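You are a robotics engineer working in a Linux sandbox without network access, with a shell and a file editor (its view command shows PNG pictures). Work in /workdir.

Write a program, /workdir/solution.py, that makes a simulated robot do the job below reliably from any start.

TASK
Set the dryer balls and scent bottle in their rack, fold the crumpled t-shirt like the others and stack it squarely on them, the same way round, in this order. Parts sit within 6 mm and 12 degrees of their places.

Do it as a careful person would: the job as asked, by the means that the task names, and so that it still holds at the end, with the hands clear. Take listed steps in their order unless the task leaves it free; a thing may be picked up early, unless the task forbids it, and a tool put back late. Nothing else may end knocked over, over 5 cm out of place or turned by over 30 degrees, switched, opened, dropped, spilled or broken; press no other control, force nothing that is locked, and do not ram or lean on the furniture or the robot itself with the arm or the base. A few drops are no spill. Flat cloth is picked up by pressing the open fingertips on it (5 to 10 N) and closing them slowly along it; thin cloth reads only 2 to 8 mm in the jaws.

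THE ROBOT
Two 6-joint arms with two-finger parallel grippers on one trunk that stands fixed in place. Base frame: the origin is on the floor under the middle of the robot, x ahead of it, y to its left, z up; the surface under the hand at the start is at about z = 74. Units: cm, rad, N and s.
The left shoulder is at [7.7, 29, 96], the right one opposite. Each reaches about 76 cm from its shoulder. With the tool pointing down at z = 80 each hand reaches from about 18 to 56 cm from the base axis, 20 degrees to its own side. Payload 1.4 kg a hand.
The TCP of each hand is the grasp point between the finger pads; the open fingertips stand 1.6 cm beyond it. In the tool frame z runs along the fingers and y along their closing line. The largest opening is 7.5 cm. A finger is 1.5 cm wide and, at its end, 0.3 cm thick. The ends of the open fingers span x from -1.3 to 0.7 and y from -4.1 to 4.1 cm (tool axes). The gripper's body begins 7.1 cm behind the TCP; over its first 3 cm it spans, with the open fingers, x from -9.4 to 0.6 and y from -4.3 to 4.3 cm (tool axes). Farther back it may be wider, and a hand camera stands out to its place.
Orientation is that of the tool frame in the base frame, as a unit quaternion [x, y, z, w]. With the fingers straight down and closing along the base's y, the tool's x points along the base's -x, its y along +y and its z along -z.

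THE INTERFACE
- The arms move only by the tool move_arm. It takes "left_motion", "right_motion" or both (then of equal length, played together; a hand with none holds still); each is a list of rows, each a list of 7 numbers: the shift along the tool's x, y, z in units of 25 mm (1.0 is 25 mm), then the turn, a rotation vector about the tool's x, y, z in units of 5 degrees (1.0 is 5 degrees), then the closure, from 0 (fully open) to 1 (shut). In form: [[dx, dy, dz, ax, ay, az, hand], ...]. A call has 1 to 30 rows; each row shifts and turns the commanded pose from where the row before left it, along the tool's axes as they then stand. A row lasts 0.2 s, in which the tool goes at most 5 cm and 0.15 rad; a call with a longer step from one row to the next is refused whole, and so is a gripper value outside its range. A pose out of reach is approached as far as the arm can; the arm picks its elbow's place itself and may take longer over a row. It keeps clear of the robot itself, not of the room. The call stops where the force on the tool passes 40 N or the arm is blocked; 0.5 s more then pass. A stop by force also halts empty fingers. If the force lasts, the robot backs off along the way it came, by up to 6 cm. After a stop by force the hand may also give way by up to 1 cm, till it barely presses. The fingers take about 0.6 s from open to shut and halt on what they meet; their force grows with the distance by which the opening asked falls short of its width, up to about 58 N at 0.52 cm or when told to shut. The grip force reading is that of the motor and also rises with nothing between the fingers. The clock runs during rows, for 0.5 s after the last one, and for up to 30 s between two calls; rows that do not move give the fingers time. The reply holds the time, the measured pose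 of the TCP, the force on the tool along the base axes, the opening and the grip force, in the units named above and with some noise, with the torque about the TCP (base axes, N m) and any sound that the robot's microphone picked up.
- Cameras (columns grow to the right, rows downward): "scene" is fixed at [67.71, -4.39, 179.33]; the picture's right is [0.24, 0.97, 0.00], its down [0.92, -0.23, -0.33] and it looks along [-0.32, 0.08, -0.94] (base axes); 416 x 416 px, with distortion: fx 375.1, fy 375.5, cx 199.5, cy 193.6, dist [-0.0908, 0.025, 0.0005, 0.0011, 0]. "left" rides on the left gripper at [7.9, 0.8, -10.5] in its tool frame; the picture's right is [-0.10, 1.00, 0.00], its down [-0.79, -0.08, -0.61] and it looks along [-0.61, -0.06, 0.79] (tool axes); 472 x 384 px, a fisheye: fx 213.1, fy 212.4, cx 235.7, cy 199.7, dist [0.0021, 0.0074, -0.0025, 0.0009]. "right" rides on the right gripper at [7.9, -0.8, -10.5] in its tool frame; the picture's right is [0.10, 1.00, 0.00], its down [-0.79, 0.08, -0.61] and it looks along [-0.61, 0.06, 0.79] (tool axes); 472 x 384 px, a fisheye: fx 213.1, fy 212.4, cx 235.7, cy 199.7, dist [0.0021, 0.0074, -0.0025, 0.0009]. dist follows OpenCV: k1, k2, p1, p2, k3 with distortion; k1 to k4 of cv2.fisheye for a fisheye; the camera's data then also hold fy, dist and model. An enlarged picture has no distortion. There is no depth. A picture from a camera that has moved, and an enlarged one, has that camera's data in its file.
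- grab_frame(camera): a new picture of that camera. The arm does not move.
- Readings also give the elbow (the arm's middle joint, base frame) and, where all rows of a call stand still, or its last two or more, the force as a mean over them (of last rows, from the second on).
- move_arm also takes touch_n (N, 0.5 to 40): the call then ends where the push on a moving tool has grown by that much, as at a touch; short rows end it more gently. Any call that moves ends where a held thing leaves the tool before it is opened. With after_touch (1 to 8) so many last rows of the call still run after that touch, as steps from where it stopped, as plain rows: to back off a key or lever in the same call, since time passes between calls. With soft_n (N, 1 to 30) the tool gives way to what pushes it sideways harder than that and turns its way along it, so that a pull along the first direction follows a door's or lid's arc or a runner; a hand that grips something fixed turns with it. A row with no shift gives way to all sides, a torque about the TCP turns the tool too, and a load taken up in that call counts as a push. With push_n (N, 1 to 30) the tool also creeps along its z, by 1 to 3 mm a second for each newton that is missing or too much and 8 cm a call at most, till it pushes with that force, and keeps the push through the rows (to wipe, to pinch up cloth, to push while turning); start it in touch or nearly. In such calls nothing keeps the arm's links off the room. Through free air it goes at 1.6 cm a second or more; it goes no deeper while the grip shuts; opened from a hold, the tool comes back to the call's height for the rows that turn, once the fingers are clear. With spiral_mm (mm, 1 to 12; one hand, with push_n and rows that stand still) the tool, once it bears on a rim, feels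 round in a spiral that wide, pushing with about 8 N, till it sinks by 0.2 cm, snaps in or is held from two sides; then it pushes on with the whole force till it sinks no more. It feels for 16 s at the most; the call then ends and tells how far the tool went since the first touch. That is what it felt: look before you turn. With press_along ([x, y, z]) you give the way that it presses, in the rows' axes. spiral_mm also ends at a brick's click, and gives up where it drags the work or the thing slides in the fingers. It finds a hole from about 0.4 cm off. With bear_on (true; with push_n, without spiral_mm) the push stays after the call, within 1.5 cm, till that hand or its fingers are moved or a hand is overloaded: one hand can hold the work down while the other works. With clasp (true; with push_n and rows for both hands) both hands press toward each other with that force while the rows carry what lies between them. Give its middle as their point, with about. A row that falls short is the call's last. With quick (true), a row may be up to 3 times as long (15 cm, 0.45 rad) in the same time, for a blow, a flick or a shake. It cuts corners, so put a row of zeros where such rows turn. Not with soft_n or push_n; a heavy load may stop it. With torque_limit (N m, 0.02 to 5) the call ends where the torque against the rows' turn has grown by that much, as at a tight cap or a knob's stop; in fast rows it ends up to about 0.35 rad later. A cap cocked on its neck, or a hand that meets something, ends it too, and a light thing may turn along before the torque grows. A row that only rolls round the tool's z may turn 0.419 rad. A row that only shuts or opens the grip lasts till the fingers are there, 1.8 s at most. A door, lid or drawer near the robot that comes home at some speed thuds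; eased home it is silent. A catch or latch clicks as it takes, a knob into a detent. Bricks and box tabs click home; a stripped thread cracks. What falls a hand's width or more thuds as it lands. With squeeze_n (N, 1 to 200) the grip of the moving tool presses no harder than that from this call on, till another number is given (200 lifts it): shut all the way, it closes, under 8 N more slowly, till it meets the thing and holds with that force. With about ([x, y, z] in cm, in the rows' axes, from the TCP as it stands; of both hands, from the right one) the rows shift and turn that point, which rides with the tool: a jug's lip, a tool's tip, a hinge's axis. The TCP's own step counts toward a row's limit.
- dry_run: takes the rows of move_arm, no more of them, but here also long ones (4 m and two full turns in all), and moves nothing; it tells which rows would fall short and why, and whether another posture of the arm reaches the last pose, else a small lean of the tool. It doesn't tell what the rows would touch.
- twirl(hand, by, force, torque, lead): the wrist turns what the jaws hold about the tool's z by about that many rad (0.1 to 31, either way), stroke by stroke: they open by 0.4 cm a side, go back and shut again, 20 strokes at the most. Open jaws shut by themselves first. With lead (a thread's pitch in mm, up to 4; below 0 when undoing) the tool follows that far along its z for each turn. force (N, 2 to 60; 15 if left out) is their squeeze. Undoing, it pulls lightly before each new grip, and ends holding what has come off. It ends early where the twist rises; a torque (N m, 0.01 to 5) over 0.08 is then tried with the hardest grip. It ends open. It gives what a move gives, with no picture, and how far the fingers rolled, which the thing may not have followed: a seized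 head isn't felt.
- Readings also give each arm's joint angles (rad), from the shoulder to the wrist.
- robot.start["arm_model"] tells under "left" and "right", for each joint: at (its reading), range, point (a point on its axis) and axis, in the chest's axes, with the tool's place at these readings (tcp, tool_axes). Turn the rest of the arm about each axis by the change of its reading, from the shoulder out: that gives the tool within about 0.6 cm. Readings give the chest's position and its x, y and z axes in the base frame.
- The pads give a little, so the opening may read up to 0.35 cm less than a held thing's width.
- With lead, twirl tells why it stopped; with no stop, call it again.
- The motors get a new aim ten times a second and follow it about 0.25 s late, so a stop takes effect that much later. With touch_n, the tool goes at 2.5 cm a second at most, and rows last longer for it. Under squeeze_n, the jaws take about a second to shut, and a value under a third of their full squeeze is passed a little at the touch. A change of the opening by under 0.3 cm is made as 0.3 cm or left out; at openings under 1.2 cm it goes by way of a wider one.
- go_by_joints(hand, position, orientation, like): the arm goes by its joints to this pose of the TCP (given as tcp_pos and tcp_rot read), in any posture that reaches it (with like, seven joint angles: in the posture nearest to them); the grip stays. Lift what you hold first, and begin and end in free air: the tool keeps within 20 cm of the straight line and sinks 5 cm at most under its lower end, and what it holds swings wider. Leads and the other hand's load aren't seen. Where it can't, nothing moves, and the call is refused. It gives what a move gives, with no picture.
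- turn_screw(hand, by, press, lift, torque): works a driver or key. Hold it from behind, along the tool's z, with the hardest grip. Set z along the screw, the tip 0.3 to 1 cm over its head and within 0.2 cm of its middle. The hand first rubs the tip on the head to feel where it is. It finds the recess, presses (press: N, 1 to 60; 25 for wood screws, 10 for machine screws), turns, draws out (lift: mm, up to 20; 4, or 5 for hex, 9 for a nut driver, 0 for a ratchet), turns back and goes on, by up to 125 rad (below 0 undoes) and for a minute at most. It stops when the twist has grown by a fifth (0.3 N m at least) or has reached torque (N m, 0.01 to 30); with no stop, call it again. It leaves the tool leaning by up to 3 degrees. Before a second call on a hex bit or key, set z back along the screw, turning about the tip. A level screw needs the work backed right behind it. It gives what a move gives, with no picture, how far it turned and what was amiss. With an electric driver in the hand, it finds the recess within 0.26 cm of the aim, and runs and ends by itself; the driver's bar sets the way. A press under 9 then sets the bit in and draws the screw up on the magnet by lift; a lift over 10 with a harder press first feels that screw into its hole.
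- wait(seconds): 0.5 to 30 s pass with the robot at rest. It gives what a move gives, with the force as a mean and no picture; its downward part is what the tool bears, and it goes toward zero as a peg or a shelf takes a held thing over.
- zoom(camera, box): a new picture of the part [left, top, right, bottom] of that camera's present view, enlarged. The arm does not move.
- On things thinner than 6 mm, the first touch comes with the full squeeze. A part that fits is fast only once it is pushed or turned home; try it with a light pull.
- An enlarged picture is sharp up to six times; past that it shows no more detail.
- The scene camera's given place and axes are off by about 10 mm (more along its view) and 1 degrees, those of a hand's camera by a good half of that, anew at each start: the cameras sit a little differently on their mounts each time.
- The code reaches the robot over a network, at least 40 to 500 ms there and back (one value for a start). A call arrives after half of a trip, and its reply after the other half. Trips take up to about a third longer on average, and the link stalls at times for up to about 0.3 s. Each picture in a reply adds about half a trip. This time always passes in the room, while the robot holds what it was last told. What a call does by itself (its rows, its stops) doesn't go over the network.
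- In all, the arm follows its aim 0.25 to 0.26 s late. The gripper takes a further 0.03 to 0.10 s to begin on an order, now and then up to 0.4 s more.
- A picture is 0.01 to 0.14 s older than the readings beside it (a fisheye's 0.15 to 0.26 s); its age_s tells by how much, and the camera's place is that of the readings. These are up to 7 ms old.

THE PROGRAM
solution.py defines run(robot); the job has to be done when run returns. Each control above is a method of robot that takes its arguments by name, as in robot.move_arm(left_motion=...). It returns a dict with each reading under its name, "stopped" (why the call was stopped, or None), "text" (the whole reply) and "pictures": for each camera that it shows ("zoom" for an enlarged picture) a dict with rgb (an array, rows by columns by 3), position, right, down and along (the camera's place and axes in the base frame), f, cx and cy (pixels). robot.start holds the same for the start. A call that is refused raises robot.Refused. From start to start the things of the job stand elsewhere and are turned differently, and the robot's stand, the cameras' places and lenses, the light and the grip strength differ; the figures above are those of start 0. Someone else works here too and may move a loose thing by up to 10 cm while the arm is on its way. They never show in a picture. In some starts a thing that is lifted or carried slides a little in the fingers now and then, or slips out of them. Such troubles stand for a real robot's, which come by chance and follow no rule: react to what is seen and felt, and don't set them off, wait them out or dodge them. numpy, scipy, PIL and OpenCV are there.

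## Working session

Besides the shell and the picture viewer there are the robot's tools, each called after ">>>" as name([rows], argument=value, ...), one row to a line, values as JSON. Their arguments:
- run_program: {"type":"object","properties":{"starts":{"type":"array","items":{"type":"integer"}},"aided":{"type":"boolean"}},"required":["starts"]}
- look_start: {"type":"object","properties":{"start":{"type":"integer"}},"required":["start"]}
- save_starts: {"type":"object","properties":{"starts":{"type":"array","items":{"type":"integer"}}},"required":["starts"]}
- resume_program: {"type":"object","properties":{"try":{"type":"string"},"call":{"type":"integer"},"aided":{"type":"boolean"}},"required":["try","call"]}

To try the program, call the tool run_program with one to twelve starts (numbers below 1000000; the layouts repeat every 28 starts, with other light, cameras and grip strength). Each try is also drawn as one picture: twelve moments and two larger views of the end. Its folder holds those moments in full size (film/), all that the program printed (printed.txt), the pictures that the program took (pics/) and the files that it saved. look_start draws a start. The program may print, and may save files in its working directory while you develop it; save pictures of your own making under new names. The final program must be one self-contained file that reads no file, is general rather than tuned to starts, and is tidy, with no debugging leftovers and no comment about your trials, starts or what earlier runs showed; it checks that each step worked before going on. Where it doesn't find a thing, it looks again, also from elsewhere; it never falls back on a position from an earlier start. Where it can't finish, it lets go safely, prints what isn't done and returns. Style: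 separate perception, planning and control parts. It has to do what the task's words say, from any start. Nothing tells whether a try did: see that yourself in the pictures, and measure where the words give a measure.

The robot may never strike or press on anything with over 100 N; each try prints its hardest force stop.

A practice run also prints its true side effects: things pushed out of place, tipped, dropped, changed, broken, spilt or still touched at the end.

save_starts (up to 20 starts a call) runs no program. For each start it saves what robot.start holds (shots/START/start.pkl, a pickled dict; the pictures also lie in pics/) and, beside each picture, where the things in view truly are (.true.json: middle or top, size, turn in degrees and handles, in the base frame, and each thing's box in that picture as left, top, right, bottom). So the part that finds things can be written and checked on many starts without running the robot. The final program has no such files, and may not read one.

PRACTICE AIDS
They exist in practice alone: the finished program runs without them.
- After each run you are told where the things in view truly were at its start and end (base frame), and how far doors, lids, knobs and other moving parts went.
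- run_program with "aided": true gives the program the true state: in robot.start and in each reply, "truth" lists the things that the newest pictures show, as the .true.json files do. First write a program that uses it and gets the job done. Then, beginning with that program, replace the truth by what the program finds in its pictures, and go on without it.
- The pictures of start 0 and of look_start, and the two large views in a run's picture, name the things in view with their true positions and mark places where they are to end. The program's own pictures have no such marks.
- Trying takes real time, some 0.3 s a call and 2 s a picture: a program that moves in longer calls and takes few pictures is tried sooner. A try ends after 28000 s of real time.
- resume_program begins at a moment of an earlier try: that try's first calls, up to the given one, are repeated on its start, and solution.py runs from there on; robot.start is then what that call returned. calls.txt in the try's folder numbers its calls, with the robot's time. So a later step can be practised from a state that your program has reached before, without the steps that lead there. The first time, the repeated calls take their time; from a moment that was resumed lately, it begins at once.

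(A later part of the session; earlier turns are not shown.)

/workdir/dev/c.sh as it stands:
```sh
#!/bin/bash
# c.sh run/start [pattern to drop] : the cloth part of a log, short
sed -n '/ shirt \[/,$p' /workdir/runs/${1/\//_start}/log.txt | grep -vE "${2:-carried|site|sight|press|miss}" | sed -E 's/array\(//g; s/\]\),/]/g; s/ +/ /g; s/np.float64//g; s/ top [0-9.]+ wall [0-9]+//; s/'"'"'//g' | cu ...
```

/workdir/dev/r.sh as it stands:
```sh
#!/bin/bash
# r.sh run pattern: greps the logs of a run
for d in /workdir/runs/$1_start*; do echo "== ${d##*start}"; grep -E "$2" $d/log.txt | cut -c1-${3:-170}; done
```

```bash
cd /workdir && dev/c.sh 054/0 'site|sight|press|miss|flat\?' 230 | head -90
```

```text
161 232.4 shirt [ 50.8 -13.6] area 320 collar [56.5 -6.6] 228 0.50 body [56.9 -6.3] 229 2.60 False TRUE c [ 52.2 -14. 76.2] open 0.22 neck [ 56.7 -10.5 74.2]
162 232.4 gap 4.9 margin 2.0
162 232.4 pinch {left: ([46.5, -3. ] -4, 12, 0.4), right: ([ 41.2, -15.8] -48, 0, 0.4)}
172 253.3 shut [0.24, 0.34]
173 257.0 carried {left: ([ 0.5, 0.1, -0.4] 0.22), right: ([ 0.2, -0.4, -0.1] 0.31)}
174 258.1 carried {left: ([ 0.2, -0.5, -0.7] 0.22), right: ([ 0.1, 0.3, -0.2] 0.31)}
175 259.4 carried {left: ([ 0.1, -0.3, -0.1] 0.22), right: ([ 0.2, 0.3, -0.4] 0.31)}
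176 260.4 carried {left: ([ 0.1, -0.3, 0.1] 0.22), right: ([ 0.1, 0.4, -0.4] 0.31)}
177 261.3 carried {left: ([-0.1, -0.3, -0.1] 0.22), right: ([ 0.1, 0.4, -0.4] 0.31)}
178 265.2 carried {left: ([-0.1, -0.2, 0.8] 0.22), right: ([-0.4, -0.1, 0.6] 0.31)}
183 272.8 shirt [ 53.2 -12.3] area 1184 collar [41.9 4. ] 308 0.09 body [41.6 3.8] -52 1.14 False TRUE c [ 54.9 -12.5 74.6] open 0.77 neck [42.8 2.6 74.2]
183 272.8 suits -20.7 0.8
184 272.8 dry 3.7 left hand would fall short: row 11, 14, 19 (row 11: the arm cant take that pose from this posture; 
185 272.8 dry 4.1 left hand would fall short: row 15, 16, 19 (row 15: the arm is stretched; short by 0.9 cm and 0.035 
186 272.8 dry 3.5 left hand would fall short: row 15, 16, 19 (row 15: the arm is stretched; short by 0.9 cm and 0.035 
187 272.8 dry 2.4 left hand would fall short: row 15, 19 (row 15: the arm is stretched; short by 0.9 cm and 0.035 rad;
188 272.8 dry 3.3 left hand would fall short: row 14, 19 (row 14: the arm is stretched; short by 1.2 cm and 0.035 rad;
189 272.8 dry 3.2 right hand would fall short: row 6 (row 6: the arm would meet the other arm; short by 8.3 cm and 0.0
190 272.8 dry 3.7 left hand would fall short: row 19 (row 19: the arm would meet the other arm; short by 1.5 cm and 0.
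191 272.8 dry 4.1 left hand would fall short: row 19 (row 19: the arm would meet the other arm; short by 0.5 cm and 0.
192 272.8 dry 3.5 left hand would fall short: row 19 (row 19: the arm would meet the other arm; short by 0.4 cm and 0.
193 272.8 dry 2.4 left hand would fall short: row 19 (row 19: the arm would meet the other arm; short by 0.9 cm and 0.
194 272.8 dry 3.3 left hand would fall short: row 19 (row 19: the arm would meet the other arm; short by 1.6 cm and 0.
195 272.8 dry 3.2 right hand would fall short: row 6 (row 6: the arm would meet the other arm; short by 7.8 cm and 0.0
196 272.8 dry 3.8 left hand would fall short: row 10, 14, 19 (row 10: joint 4 at its end (1 is at the shoulder); short
197 272.8 dry 3.5 left hand would fall short: row 15, 19 (row 15: the arm is stretched; short by 0.9 cm and 0.035 rad;
198 272.8 dry 2.7 left hand would fall short: row 19 (row 19: the arm would meet the other arm; short by 3.9 cm and 0.
199 272.8 dry 3.2 left hand would fall short: row 5, 6, 7, 8, 12, 14, 19 (row 5: the arm would meet the other arm; sho
200 272.8 gap 4.9 margin 2.0
200 272.8 pinch {left: ([53.2, 7.7] -17, 12, 0.4), right: ([35.7, -5.8] 78, 0, 0.9)}
212 298.4 shut [0.26, 0.24]
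213 303.1 carried {left: ([-0.6, -0.5, -1.1] 0.24), right: ([-0.5, 0.6, 0.5] 0.24)}
214 308.3 carried {left: ([ 0.3, -0.2, 0.4] 0.24), right: ([0.3, 0.5, 0.2] 0.24)}
216 310.3 !! SHORT {left hand out of reach, approached as far as the arm can: row 1 (row 1: the arm would meet the other arm; short by 2.4 cm and 0.087 rad)} {left: [29.7, 5.5, 77.6] right: [ 29.4, -15.8, 79. ])}
216 310.3 PRINT Spreading the shirt: the arm fell short of a pose.
221 318.2 shirt [47. -4.8] area 1290 collar [25.3 -6. ] 4 0.11 body [25.4 -5.9] 5 0.59 False TRUE c [47.1 -4.5 74.7] open 0.83 neck [27.3 -6.5 74.2]
221 318.2 suits 0.3 0.8
222 318.2 gap 4.1 margin 3.0
222 318.2 pinch {left: ([28.3, 5.4] 35, 0, 0.7), right: ([ 30. , -16.9] -59, 0, 0.9)}
237 343.0 shut [0.26, 0.24]
238 347.4 carried {left: ([-0.5, -0.6, -0.1] 0.26), right: ([-0.3, 1.3, -0.3] 0.24)}
239 352.6 carried {left: ([ 0.3, -0.2, 0.3] 0.24), right: ([0.3, 0.3, 0.2] 0.24)}
244 360.9 shirt [46.2 -3.5] area 1157 collar [26. -2.5] 356 0.14 body [26. -1.8] 357 0.94 False TRUE c [47.4 -3.4 74.8] open 0.75 neck [28. -3.1 74.2]
244 360.9 suits -4.6 0.8
245 360.9 dry 2.6 left hand would fall short: row 5, 6, 7, 8, 12, 14, 19 (row 5: the arm would meet the other arm; sho
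246 360.9 dry 2.6 left hand would fall short: row 14, 19 (row 14: the arm is stretched; short by 3.0 cm and 0.07 rad; 
247 360.9 dry 3.3 left hand would fall short: row 13, 15, 16, 19 (row 13: the arm cant take that pose from this postu
248 360.9 dry 2.4 left hand would fall short: row 8, 13, 15, 16, 19 (row 8: the arm would meet the other arm; short by
249 360.9 dry 2.8 left hand would fall short: row 6, 12, 14, 19 (row 6: the arm would meet the other arm; short by 6.9
250 360.9 dry 2.3 left hand would fall short: row 7, 14, 19 (row 7: the arm would meet the other arm; short by 2.0 cm 
251 360.9 dry 2.6 left hand would fall short: row 14, 19 (row 14: the arm is stretched; short by 1.1 cm and 0.017 rad;
252 360.9 dry 2.6 left hand would fall short: row 19 (row 19: the arm would meet the other arm; short by 4.0 cm and 0.
253 360.9 gap 3.3 margin 2.0
253 360.9 pinch {left: ([30.7, 8.5] 31, 0, 0.7), right: ([ 29. , -14.2] -263, 0, 0.9)}
264 383.2 shut [0.26, 0.24]
265 387.5 carried {left: ([-0.8, -0.4, -0.9] 0.24), right: ([-0.4, 1.1, -0.6] 0.24)}
266 392.6 !! SHORT {left hand out of reach, approached as far as the arm can: row 22 (row 22: the arm would meet the other arm; short by 1.8 cm and 0.052 rad)} {left: [31.9, 6.3, 78.1] right: [ 30.1, -12.7, 77.3])}
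266 392.6 PRINT Spreading the shirt: the arm fell short of a pose.
273 402.1 shirt [47. -3.3] area 1222 collar [25.9 -2.7] -6 0.27 body [25.4 -2.8] -2 1.08 False TRUE c [46.9 -3.7 74.7] open 0.80 neck [27.7 -3.3 74.2]
273 402.1 suits 0.6 0.8
274 402.1 dry 2.6 left hand would fall short: row 5, 6, 9, 10, 11, 17, 18 (row 5: the arm would meet the other arm; sh
275 402.1 dry 2.8 left hand would fall short: row 5, 6, 9, 10, 11, 12, 13, 14, 17, 18 (row 5: the arm would meet the o
276 402.1 dry 3.0 left hand would fall short: row 5, 7, 9, 10, 11, 17, 18 (row 5: the arm would meet the other arm; sh
277 402.1 dry 2.6 left hand would fall short: row 5, 9, 10, 11, 12, 13, 17, 18 (row 5: the arm would meet the other ar
278 402.1 dry 2.8 left hand would fall short: row 5, 6, 9, 10, 11, 12, 17, 18 (row 5: joint 4 at its end (1 is at the 
279 402.1 dry 1.4 left hand would fall short: row 5, 8, 9, 10, 11, 12, 13, 17, 18 (row 5: the arm would meet the other
280 402.1 dry 2.6 left hand would fall short: row 5, 9, 10, 17, 18 (row 5: the arm would meet the other arm; short by 
281 402.1 dry 2.8 left hand would fall short: row 5, 9, 10, 11, 13, 17, 18 (row 5: the arm would meet the other arm; s
282 402.1 dry 3.0 left hand would fall short: row 5, 7, 9, 10 (row 5: the arm would meet the other arm; short by 2.6 c
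283 402.1 dry 2.6 left hand would fall short: row 9, 10, 11, 12, 13, 17 (row 9: the arm would meet the other arm; shor
284 402.1 dry 2.8 left hand would fall short: row 5, 9, 10, 11, 18 (row 5: joint 4 at its end (1 is at the shoulder); 
285 402.1 dry 1.4 left hand would fall short: row 5, 10, 11, 13, 17 (row 5: the arm would meet the other arm; short by
286 402.1 dry 2.6 left hand would fall short: row 5, 6, 9, 10, 11, 12, 13, 14, 16, 17, 18 (row 5: the arm would meet t
287 402.1 dry 2.8 left hand would fall short: row 5, 6, 9, 10, 11, 12, 14, 17, 18 (row 5: the arm would meet the other
288 402.1 dry 3.0 left hand would fall short: row 5, 7, 9, 10, 11, 12, 13, 14, 17, 18 (row 5: the arm would meet the o
289 402.1 dry 1.5 left hand would fall short: row 5, 8, 9, 10, 11, 12, 13, 16, 17, 18 (row 5: the arm would meet the o
290 402.1 dry 3.6 left hand would fall short: row 5, 7, 9, 10, 11, 14, 17, 18 (row 5: the arm would meet the other arm
291 402.1 dry 3.2 left hand would fall short: row 5, 9, 10, 11, 12, 17, 18 (row 5: the arm would meet the other arm; s
292 402.1 dry 2.6 left hand would fall short: row 5, 9, 10, 11, 12, 17, 18 (row 5: the arm would meet the other arm; s
293 402.1 dry 2.8 left hand would fall short: row 5, 9, 10, 11, 17, 18 (row 5: the arm would meet the other arm; short
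294 402.1 dry 3.0 left hand would fall short: row 5, 7, 9, 10, 11, 17, 18 (row 5: the arm would meet the other arm; sh
295 402.1 dry 1.5 left hand would fall short: row 5, 10, 11, 12, 17, 18 (row 5: the arm would meet the other arm; shor
296 402.1 dry 3.6 left hand would fall short: row 5, 7, 10, 11, 17 (row 5: the arm would meet the other arm; short by 
297 402.1 dry 3.2 left hand would fall short: row 5, 9, 10, 11, 12, 17, 18 (row 5: the arm would meet the other arm; s
298 402.1 gap 16.0 margin 4.0
298 402.1 pinch {left: ([45.6, 13.1] -37, 12, 0.9), right: ([26.7, -7.7] -69, 0, 0.8)}
308 426.4 shut [0.34, 0.24]
309 430.5 carried {left: ([-0.3, 0.4, -0.2] 0.31), right: ([ 0.3, 0.4, -0.2] 0.24)}
310 431.5 carried {left: ([-0. , -0.9, -0.1] 0.31), right: ([-0.1, 0.8, -0.2] 0.24)}
311 435.4 carried {left: ([-0.2, -2. , 1.1] 0.31), right: ([-0.6, 1.1, 0.8] 0.24)}
```

View /workdir/runs/054_start0/film.png

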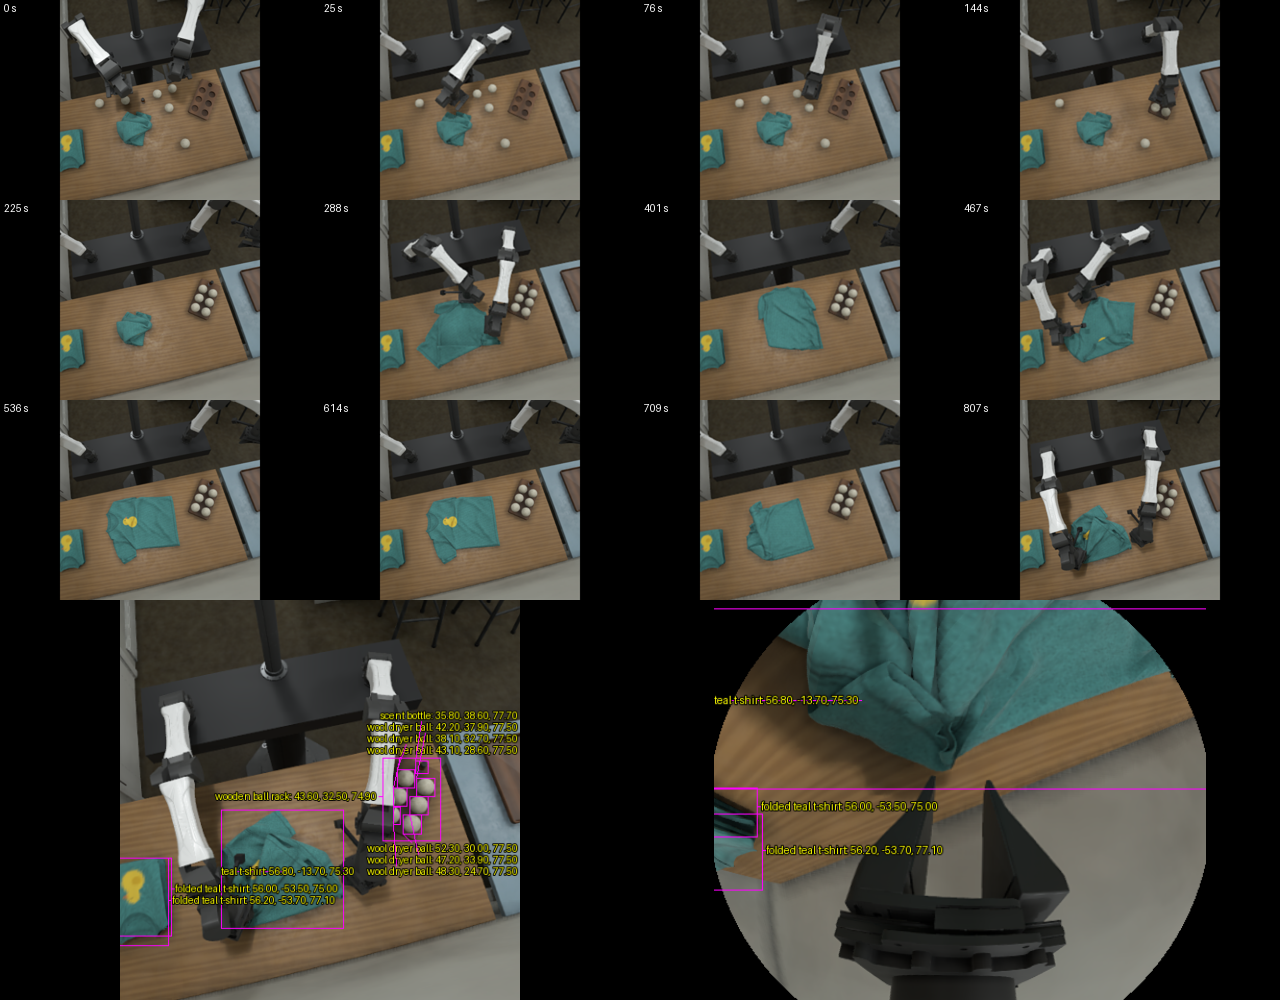

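```bash
cd /workdir && dev/r.sh 054 'package|held|^.* end |pile \[|direction' 330 | sed -E 's/ +/ /g; s/TRUE c.*//' | cut -c1-230; cat dev/m.py; cat dev/lib.py
```

```text
== 0
157 228.1 pile [ 56.1 -53.6] 0.6 match 0.95 1.00 TRUE-seen [ 0.1 -0.1] -1.6
196 272.8 dry 3.8 left hand would fall short: row 10, 14, 19 (row 10: joint 4 at its end (1 is at the shoulder); short
278 402.1 dry 2.8 left hand would fall short: row 5, 6, 9, 10, 11, 12, 17, 18 (row 5: joint 4 at its end (1 is at the 
284 402.1 dry 2.8 left hand would fall short: row 5, 9, 10, 11, 18 (row 5: joint 4 at its end (1 is at the shoulder); 
319 442.2 dry 2.9 left hand would fall short: row 5, 6, 8, 9, 10, 11, 12, 17, 18 (row 5: joint 4 at its end (1 is at t
320 442.2 dry 3.1 left hand would fall short: row 5, 6, 7, 8, 9, 10, 11, 12, 13, 17, 18 (row 5: joint 4 at its end (1 
322 442.2 dry 2.4 left hand would fall short: row 5, 6, 9, 10, 11, 12, 17, 18 (row 5: joint 4 at its end (1 is at the 
323 442.2 dry 2.9 left hand would fall short: row 5, 6, 9, 10, 11, 18 (row 5: joint 4 at its end (1 is at the shoulder
325 442.2 dry 2.9 left hand would fall short: row 5, 6, 9, 10, 11, 12, 17, 18 (row 5: joint 4 at its end (1 is at the 
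326 442.2 dry 3.1 left hand would fall short: row 5, 6, 7, 8, 9, 10, 11, 12, 13, 17, 18 (row 5: joint 4 at its end (1 
328 442.2 dry 2.4 left hand would fall short: row 5, 6, 9, 10, 11, 12, 17, 18 (row 5: joint 4 at its end (1 is at the 
335 442.2 dry 2.9 left hand would fall short: row 5, 6, 9, 10, 11, 12, 13, 17, 18 (row 5: joint 4 at its end (1 is at 
336 442.2 dry 2.4 left hand would fall short: row 5, 6, 9, 10, 11, 12, 13, 17, 18 (row 5: joint 4 at its end (1 is at 
568 744.6 dry 4.5 left hand would fall short: row 5, 6, 9, 10, 11, 12, 13, 18 (row 5: joint 4 at its end (1 is at the 
569 744.6 dry 5.2 left hand would fall short: row 5, 6, 9, 10, 11, 12, 13, 17, 18 (row 5: joint 4 at its end (1 is at 
570 744.6 dry 4.8 left hand would fall short: row 5, 6, 9, 10, 11, 12, 17 (row 5: joint 4 at its end (1 is at the shou
571 744.6 dry 4.0 left hand would fall short: row 5, 6, 9, 10, 11, 12, 13, 14, 17, 18 (row 5: joint 4 at its end (1 is
572 744.6 dry 4.2 left hand would fall short: row 5, 6, 9, 10, 11, 12, 13, 17, 18 (row 5: joint 4 at its end (1 is at 
== 1
361 509.7 pile [ 52.4 -48.2] 6.5 match 0.92 1.00 TRUE-seen [-0.3 0.2] 1.5
447 612.2 dry 3.1 left hand would fall short: row 11, 12 (row 11: joint 4 at its end (1 is at the shoulder); short by 
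603 856.0 crease 8.4 held [35.2 3.4] [32 33 35 36 38] [9. 8.8 8.6 8.6 8.5]
617 881.0 crease -7.7 held [33.4 -2.2] [] []
619 882.2 crease -7.7 held [33.4 -0.7] [] []
633 909.9 crease 8.8 held [12.8 5.1] [ 6 8 10 12 14 16 18 20] [8.7 8.8 8.6 9.4 9.4 8.4 8.5 9.2]
656 942.2 crease -8.1 held [11.4 1. ] [14 16 18 20] [-9.5 -9.1 -8.7 -8.3]
658 943.6 crease -8.1 held [12.5 3.1] [14 16 18 20] [-8.7 -8.3 -8.1 -7.5]
687 995.2 pile [ 51.9 -48.5] 6.0 match 0.91 1.00 TRUE-seen [0.2 0.5] 2.0
690 998.9 package [49.9 7.3] 3.7 size [21.7 23.3] fill 0.79 grip [-8.4 -9.6] 
690 998.9 direction 43
703 1022.4 held ON PILE centre [-3.7 -1.3] neck [ 6.6 -5.2] corners [-10.2 -10. 7.9 -9.6 2. 10.1 -12.9 7.1] hem [ 2.3 0.6 2.7 -0.7]
709 1030.9 end ON PILE centre [-3.6 -1.3] neck [ 6.6 -5.2] corners [-11.3 -11.1 8. -9.5 2.9 9.6 -12.9 7.2] hem [ 2.4 0.9 2.7 -0.6]
== 11
185 280.7 pile [ 52.4 -45.2] -1.4 match 0.94 1.00 TRUE-seen [-0. 0.1] 3.4
330 540.6 crease 8.4 held [40. 2.7] [37 38 40 41 43] [8.3 8.2 8.2 8.1 7.9]
344 564.7 crease -8.6 held [36.5 -3.1] [] []
346 566.1 crease -8.6 held [36.5 -1.6] [] []
360 590.7 crease 8.8 held [17.6 1.3] [10 12 14 16 18 20] [8.7 8.7 8.6 8.4 8.2 8.2]
374 614.7 crease -9.1 held [11.7 -2.8] [] []
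376 615.9 crease -9.1 held [11.7 -1.3] [20] [-9.6]
378 617.1 crease -9.1 held [11.7 -0.5] [20] [-9.2]
== 14
175 271.9 pile [ 59.9 -42.9] -2.5 match 0.93 1.00 TRUE-seen [0. 0.] -0.5
296 477.1 crease 8.4 held [39.3 3.4] [] []
299 479.2 crease 8.4 held [39.3 1.9] [] []
314 509.9 crease -8.1 held [36.2 -2.6] [] []
316 511.1 crease -8.1 held [36.2 -1.1] [33] [-7.8]
330 534.8 crease 8.8 held [14.5 3.7] [] []
332 536.1 crease 8.8 held [14.5 2.2] [] []
347 560.1 crease -9.5 held [12.5 -4.2] [] []
349 561.3 crease -9.5 held [12.5 -2.7] [16 18 20] [-9.2 -9.1 -9.2]
377 613.6 pile [ 59.9 -43.4] 357.2 match 0.89 1.00 TRUE-seen [-0. 0.5] -0.2
380 618.1 package [52.5 0.8] -0.0 size [23. 18.4] fill 0.89 grip [-9.9 -7.1] 
380 618.1 direction 25
402 653.4 held ON PILE centre [-3.7 -0.5] neck [ 8.5 -1.8] corners [ -8.9 -9.7 9.3 -6.3 6.2 8.1 -12.9 7.1] hem [ 4.4 0.7 4.4 -3.7]
408 663.0 end 
== 18
175 266.0 pile [ 35.5 -65.5] 31.9 match 0.94 1.00 TRUE-seen [0.9 2.2] -2.9
190 292.8 !! STOP stopped in row 13 (right hand): the held thing left the tool; the commanded pose is now the measured one {'left': array([ 31.9, -13.7, 111.9]), 'right': array([ 33.2, -27.5, 113.2])}
190 292.8 PRINT Spreading the shirt: the arm was stopped in row 13 (right hand): the held thing left the tool.
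260 402.9 crease 8.4 held [37.8 3.4] [] []
263 404.7 crease 8.4 held [37.8 1.9] [] []
279 428.1 crease -8.0 held [35.8 -3. ] [32 34 37] [-9.9 -9.6 -8.6]
282 430.1 crease -8.0 held [36.4 -0.8] [32 34 35 37 38] [-8.1 -8. -7.7 -7.5 -7.1]
298 454.4 crease 8.8 held [15.6 3. ] [10] [10.8]
300 455.7 crease 8.8 held [15.6 -0.4] [ 6 8 10 12 14 16 18 20] [ 9.2 9.6 9.9 10.2 10.4 10.6 11. 11. ]
302 456.9 crease 8.8 held [13.6 -3.4] [ 6 8 10 12 14 16 18 20] [7.9 8.2 8.3 8.6 8.7 8.8 9. 9.3]
304 458.0 crease 8.8 held [12.1 -3.1] [ 6 8 10 12 14 16 18 20] [8.1 8.2 8.3 8.4 8.4 8.4 8.6 8.7]
318 478.1 crease -9.0 held [11.1 -3.4] [ 6 8 10 14 16 18 20] [ -8.7 -8.9 -8.9 -9.4 -10.1 -9.7 -9.7]
389 572.4 pile [ 34.9 -66. ] 32.5 match 0.78 1.00 TRUE-seen [1.5 2.7] -3.5
392 576.1 package [ 51.4 -20.4] 8.1 size [24.3 24.4] fill 0.82 grip [ -5.8 -10.6] 
392 576.1 direction 55
405 595.9 held ON PILE centre [4.5 8.3] neck [13.1 1.8] corners [ -8.7 -9.3 -0.3 -11.3 16.6 22.5 -1.6 19.4] hem [17.4 16.2 12.8 11.7]
411 603.4 end ON PILE centre [4.3 8.1] neck [12.8 1.8] corners [ -8. -11.6 2.2 -10.1 15.9 22.2 -2.3 18.8] hem [16.9 16. 12.5 11.5]
== 22
== 23
161 254.3 pile [ 51. -43.7] 358.0 match 0.87 0.96 TRUE-seen [-0.4 0.6] 4.0
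225 358.7 crease 8.4 held [37.8 4. ] [] []
227 360.2 crease 8.4 held [37.8 2.5] [] []
243 386.4 crease -8.6 held [36.1 -4.5] [33 34 36 37 39] [-10.2 -10. -9.7 -9.4 -9.1]
246 388.6 crease -8.6 held [36.7 -2.6] [33 34 36 37 39] [-9.3 -9. -8.7 -8.3 -8. ]
260 417.0 crease 8.8 held [12.9 3.4] [6] [7.9]
290 455.9 crease -8.7 held [12.6 -3.6] [ 8 10 12 14 16 18 20] [-8.5 -8.7 -8.7 -8.9 -8.9 -9.2 -9.4]
320 508.8 pile [ 50.5 -43.7] -2.6 match 0.92 1.00 TRUE-seen [0.1 0.6] 4.6
323 512.9 package [49.7 -5.5] 7.7 size [22.4 21.1] fill 0.85 grip [-9.3 -9. ] 
323 512.9 direction 36
341 541.5 held ON PILE centre [-4.6 2.7] neck [7.9 2.2] corners [-11.4 -7.3 7.4 -3.9 5.4 11.4 -14.1 10.9] hem [4.4 7.6 5.3 0.5]
347 550.4 end ON PILE centre [-4.5 2.9] neck [8. 2.5] corners [-11.6 -7.9 7.5 -3.8 5.4 11.5 -13.9 11.1] hem [4.5 7.6 5.4 0.6]
== 26
196 262.1 pile [ 48.6 -41.9] 2.7 match 0.96 1.00 TRUE-seen [-0.2 1. ] -1.7
261 365.4 crease 8.4 held [39. 3.7] [40] [7.9]
276 389.6 crease -8.3 held [36.3 -3.9] [] []
278 390.8 crease -8.3 held [36.3 -2.4] [] []
296 416.3 crease 8.8 held [15.1 4.2] [18 20] [8.8 9.1]
310 442.7 crease -8.7 held [12.4 -1.3] [] []
312 443.8 crease -8.7 held [12.4 0.2] [] []
341 493.0 pile [ 48.4 -41.4] 2.9 match 0.85 1.00 TRUE-seen [0. 0.5] -1.9
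346 498.7 package [49.3 -0.4] 14.8 size [22.7 20.6] fill 0.85 grip [-9.1 -8.6] 
346 498.7 direction 36
358 518.8 held ON PILE centre [-4.6 0.3] neck [7.3 1.8] corners [ -8.3 -10.5 8.7 -4.2 3.9 10.8 -15.1 7.1] hem [ 3.4 1.1 3.7 -4.6]
366 529.2 end ON PILE centre [-4.6 0.4] neck [7.3 1.9] corners [-11.3 -10.4 8.7 -4.2 3.9 10.8 -15. 7.2] hem [ 3.4 1.2 3.8 -4.5]
== 3
191 272.5 pile [ 60.9 -54.4] 343.5 match 0.92 1.00 TRUE-seen [0. 1.] 0.5
471 659.8 dry 1.8 left hand would fall short: row 5, 6, 9, 10, 11, 19 (row 5: joint 4 at its end (1 is at the shoulder
475 659.8 dry 0.9 left hand would fall short: row 5, 9, 10, 19 (row 5: joint 4 at its end (1 is at the shoulder); shor
488 659.8 dry 0.0 left hand would fall short: row 5, 9, 10, 19 (row 5: joint 4 at its end (1 is at the shoulder); shor
494 659.8 dry 0.6 left hand would fall short: row 5, 6, 9, 10, 11, 19 (row 5: joint 4 at its end (1 is at the shoulder
== 4
178 269.4 pile [ 48.9 -39.7] 16.0 match 0.90 1.00 TRUE-seen [0.3 0.2] 0.0
310 401.5 crease 8.4 held [39.4 4.3] [42] [8.6]
324 423.9 crease -7.7 held [36.9 -3.1] [39] [-8.2]
326 424.9 crease -7.7 held [36.9 -2.2] [33 35 39] [-8.7 -8.3 -7.8]
328 425.9 crease -7.7 held [37.3 -1.3] [33 35 36 39] [-7.9 -7.5 -6.9 -7. ]
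346 452.5 crease 8.8 held [14.5 2.2] [20] [8.4]
360 473.4 crease -9.2 held [13.1 -4.8] [] []
362 474.4 crease -9.2 held [13.1 -3.3] [18 20] [-9.7 -9.7]
364 475.4 crease -9.2 held [13.1 -2.4] [16 18 20] [-9.7 -9.6 -9.7]
366 476.4 crease -9.2 held [13. -1.4] [14 16 18 20] [-9.3 -9.5 -9.6 -9.7]
446 596.2 pile [ 48.9 -39.5] 15.9 match 0.83 1.00 TRUE-seen [ 0.3 -0. ] 0.1
449 600.1 package [45.9 -0.8] 15.1 size [21.6 19.8] fill 0.91 grip [-9.1 -7.6] 
449 600.1 direction 33
460 618.6 held ON PILE centre [-3.4 1. ] neck [7.8 3.6] corners [ -8. -9.4 7.2 -7.5 6.9 10.3 -13.5 8.4] hem [ 6.7 6.1 6.6 -1.9]
468 628.4 end ON PILE centre [-3.3 1.2] neck [7.8 3.7] corners [-10. -9. 7.3 -7.5 6.9 10.4 -13.5 8.4] hem [ 6.7 6.1 6.6 -1.9]
== 5
240 392.0 pile [ 47.1 -74.7] 332.0 match 0.96 1.00 TRUE-seen [ 0.5 -0.2] 1.0
684 1079.1 !! STOP stopped in row 3 (left hand): the held thing left the tool; the commanded pose is now the measured one {'left': array([57.8, -4.9, 78.8])}
684 1079.1 PRINT Spreading the shirt: the arm was stopped in row 3 (left hand): the held thing left the tool.
701 1105.8 crease 8.4 held [37.6 3. ] [39 40] [7.5 7.5]
717 1131.0 crease -8.4 held [35.9 -4.1] [37 38] [-5.7 -8.5]
732 1155.6 crease 8.8 held [13.9 2.1] [ 6 8 10 12 14 16 18 20] [7.9 8.1 8.4 8.5 8.5 8.5 8.4 8.5]
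748 1179.5 crease -9.1 held [11.3 -1.4] [18 20] [-8.6 -9.8]
780 1231.6 pile [ 47.2 -74.5] 332.2 match 0.92 1.00 TRUE-seen [ 0.4 -0.4] 0.8
783 1235.1 package [ 48.2 -30.2] 42.8 size [22. 19.7] fill 0.88 grip [-8.8 -7.9] 
783 1235.1 direction 31
805 1265.8 held ON PILE centre [-2.1 -1.5] neck [ 9.1 -2.2] corners [ 7.8 -9.8 10.1 3.3 -10. 9. -12.1 -6.7] hem [ 6. -2.5 4.4 -5.5]
811 1273.5 end ON PILE centre [-2.1 -1.5] neck [ 9.2 -2.2] corners [ 8.3 -9.8 10.1 3.3 -10. 9. -12.3 -9.3] hem [ 6. -2.5 4.4 -5.5]
== 6
183 329.3 pile [ 50.5 -64.5] 5.4 match 0.95 1.00 TRUE-seen [ 0.3 -0.5] 2.6
203 368.1 !! STOP stopped in row 4 (left hand): the held thing left the tool; the commanded pose is now the measured one {'left': array([ 34.3, 8. , 108.9]), 'right': array([ 35. , -24.7, 106.5])}
203 368.1 PRINT Spreading the shirt: the arm was stopped in row 4 (left hand): the held thing left the tool.
310 559.6 crease 8.4 held [38.4 4.6] [39] [8.4]
324 586.6 crease -7.8 held [35.9 -3.3] [] []
326 588.3 crease -7.8 held [35.9 -1.8] [] []
340 616.3 crease 8.8 held [13.6 1.3] [ 6 8 10 12 14 16 18 20] [8. 8.2 8.4 8.4 8.4 8.6 8.6 8.7]
355 641.1 crease -9.0 held [ 9.9 -6. ] [20] [-11.]
357 643.0 crease -9.0 held [ 9.9 -2.7] [20] [-9.]
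395 712.1 pile [ 50. -64.6] 5.7 match 0.93 1.00 TRUE-seen [ 0.8 -0.4] 2.3
398 716.2 package [ 55.1 -21. ] 18.5 size [24.6 24.2] fill 0.75 grip [-9.2 -6.4] 
398 716.2 direction 27
418 749.8 held ON PILE centre [-1.6 6.2] neck [10.8 3.1] corners [-12.4 -4. 1.9 -9.7 5.6 21.7 -9.4 18. ] hem [ 5.9 20.6 2.7 1.7]
424 759.2 end ON PILE centre [-1.5 6.3] neck [11. 3.2] corners [-12.7 -5.4 2. -9.7 5.6 21.7 -9.4 17.9] hem [ 5.9 20.7 2.8 1.8]
import sys,glob
from cam import *
# m.py run:pic ... [c=l,t,r,b] [s=scale] [n=cols]
o=dict(c='0,0,472,384',s='0.85',n='4'); ims=[]
for a in sys.argv[1:]:
    if '=' in a: o[a[0]]=a[2:]
for a in sys.argv[1:]:
    if '=' in a: continue
    r,ps=a.split(':'); r=r.replace('/','_start')
    for p in ps.split(','):
        f=picfile(r,int(p)); l,t,rr,b=map(int,o['c'].split(',')); im=cv2.imread(f)[...,::-1]
        im=im[t:b,l:rr] if im.shape[1]==472 else cv2.resize(im,(b-t,b-t),interpolation=cv2.INTER_AREA)
        s=float(o['s']); im=cv2.resize(im,None,fx=s,fy=s,interpolation=cv2.INTER_CUBIC if s>1 else cv2.INTER_AREA); im=(255*(im/255.)**.75).astype(np.uint8)
        cv2.putText(im,a.split(':')[0][-6:]+':'+p,(4,14),0,.45,(255,255,0)); ims.append(im)
save('a',grid(ims,min(int(o['n']),len(ims))))
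import glob,numpy as np
np.set_printoptions(precision=2,suppress=True,linewidth=220)
for _f in sorted(glob.glob('/workdir/src/*.py')): exec(compile(open(_f).read(),_f,'exec'))
import cam,pickle,json,time
def show(plan,*marks,vals=None,s=1):
    L=np.stack([plan.light+plan.warm/3-plan.green/3,plan.light+plan.warm/3+plan.green*2/3,plan.light-plan.warm*2/3-plan.green/3],-1)+np.array([4.95,4.77,4.5])
    im=np.clip(np.exp(L),0,255).astype(np.uint8) if vals is None else np.repeat(np.uint8(np.clip(vals,0,1)*255)[...,None],3,-1)
    im[~plan.seen]//=3; im=cv2.resize(im,None,fx=s,fy=s)
    for k,m in enumerate(marks):
        for q in np.reshape(m,(-1,2)):
            i,j=((q-plan.origin)/plan.step+.5)*s; cv2.circle(im,(int(j),int(i)),2,[(255,0,0),(0,0,255),(255,255,0),(255,0,255)][k%4],-1)
    return im[::-1,::-1].copy()
def handview(i,e,h):
    s=cam.load(i); tool=Pose(np.array(s[h+'_tcp_pos']),Rotation.from_quat(s[h+'_tcp_rot']).as_matrix())
    v=View(s['pictures'][h]); ME=mount_error(v,tool); W=wood_tone(v)
    tool=Pose(*e['pose'][h]); v=View(e['pic'],W); v.position=v.position+tool.rot@ME; v.tool=tool; v.opening=e['opening'][h]
    return v
def draw(v,rgb,*sets,s=2,box=None):
    im=cv2.resize((255*(rgb/255.)**.75).astype(np.uint8),None,fx=s,fy=s,interpolation=cv2.INTER_CUBIC)
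    for k,P in enumerate(sets):
        for u in v.pixels(P).reshape(-1,2):
            if np.abs(u).max()<2000: cv2.circle(im,tuple(np.int32((u+.5)*s)),1,[(0,255,0),(255,0,0),(0,0,255)][k],-1)
    return im
log=lambda *a:None
def views(run):
    out={}; f=open('/workdir/runs/'+run.replace('/','_start')+'/views.pkl','rb')
    while True:
        try: r=pickle.load(f); out[r[0]]=r
        except EOFError: return out
def getview(run,call):
    V=views(run); n,d,wood,truth=V[max(k for k in V if k<=call)]; p=cam.loadpic(cam.picfile(run,n)); v=View(p,wood); vars(v).update(d); v.rgb=p['rgb']; v.truth=truth
    if v.tool is not None: v.tool=Pose(*v.tool)
    return v
```

```bash
cd /workdir/dev && python m.py 054/1:690,708 054/4:449,467 054/5:783,810 054/6:398,423 054/14:380,407 054/18:392,410 054/23:323,346 054/26:346,365 s=0.8 n=4; ls ../runs/054_start14/pics | tail -8
```

```text
436_right.json
436_right.png
443_zoom.json
443_zoom.png
447_right.json
447_right.png
449_zoom.json
449_zoom.png
```

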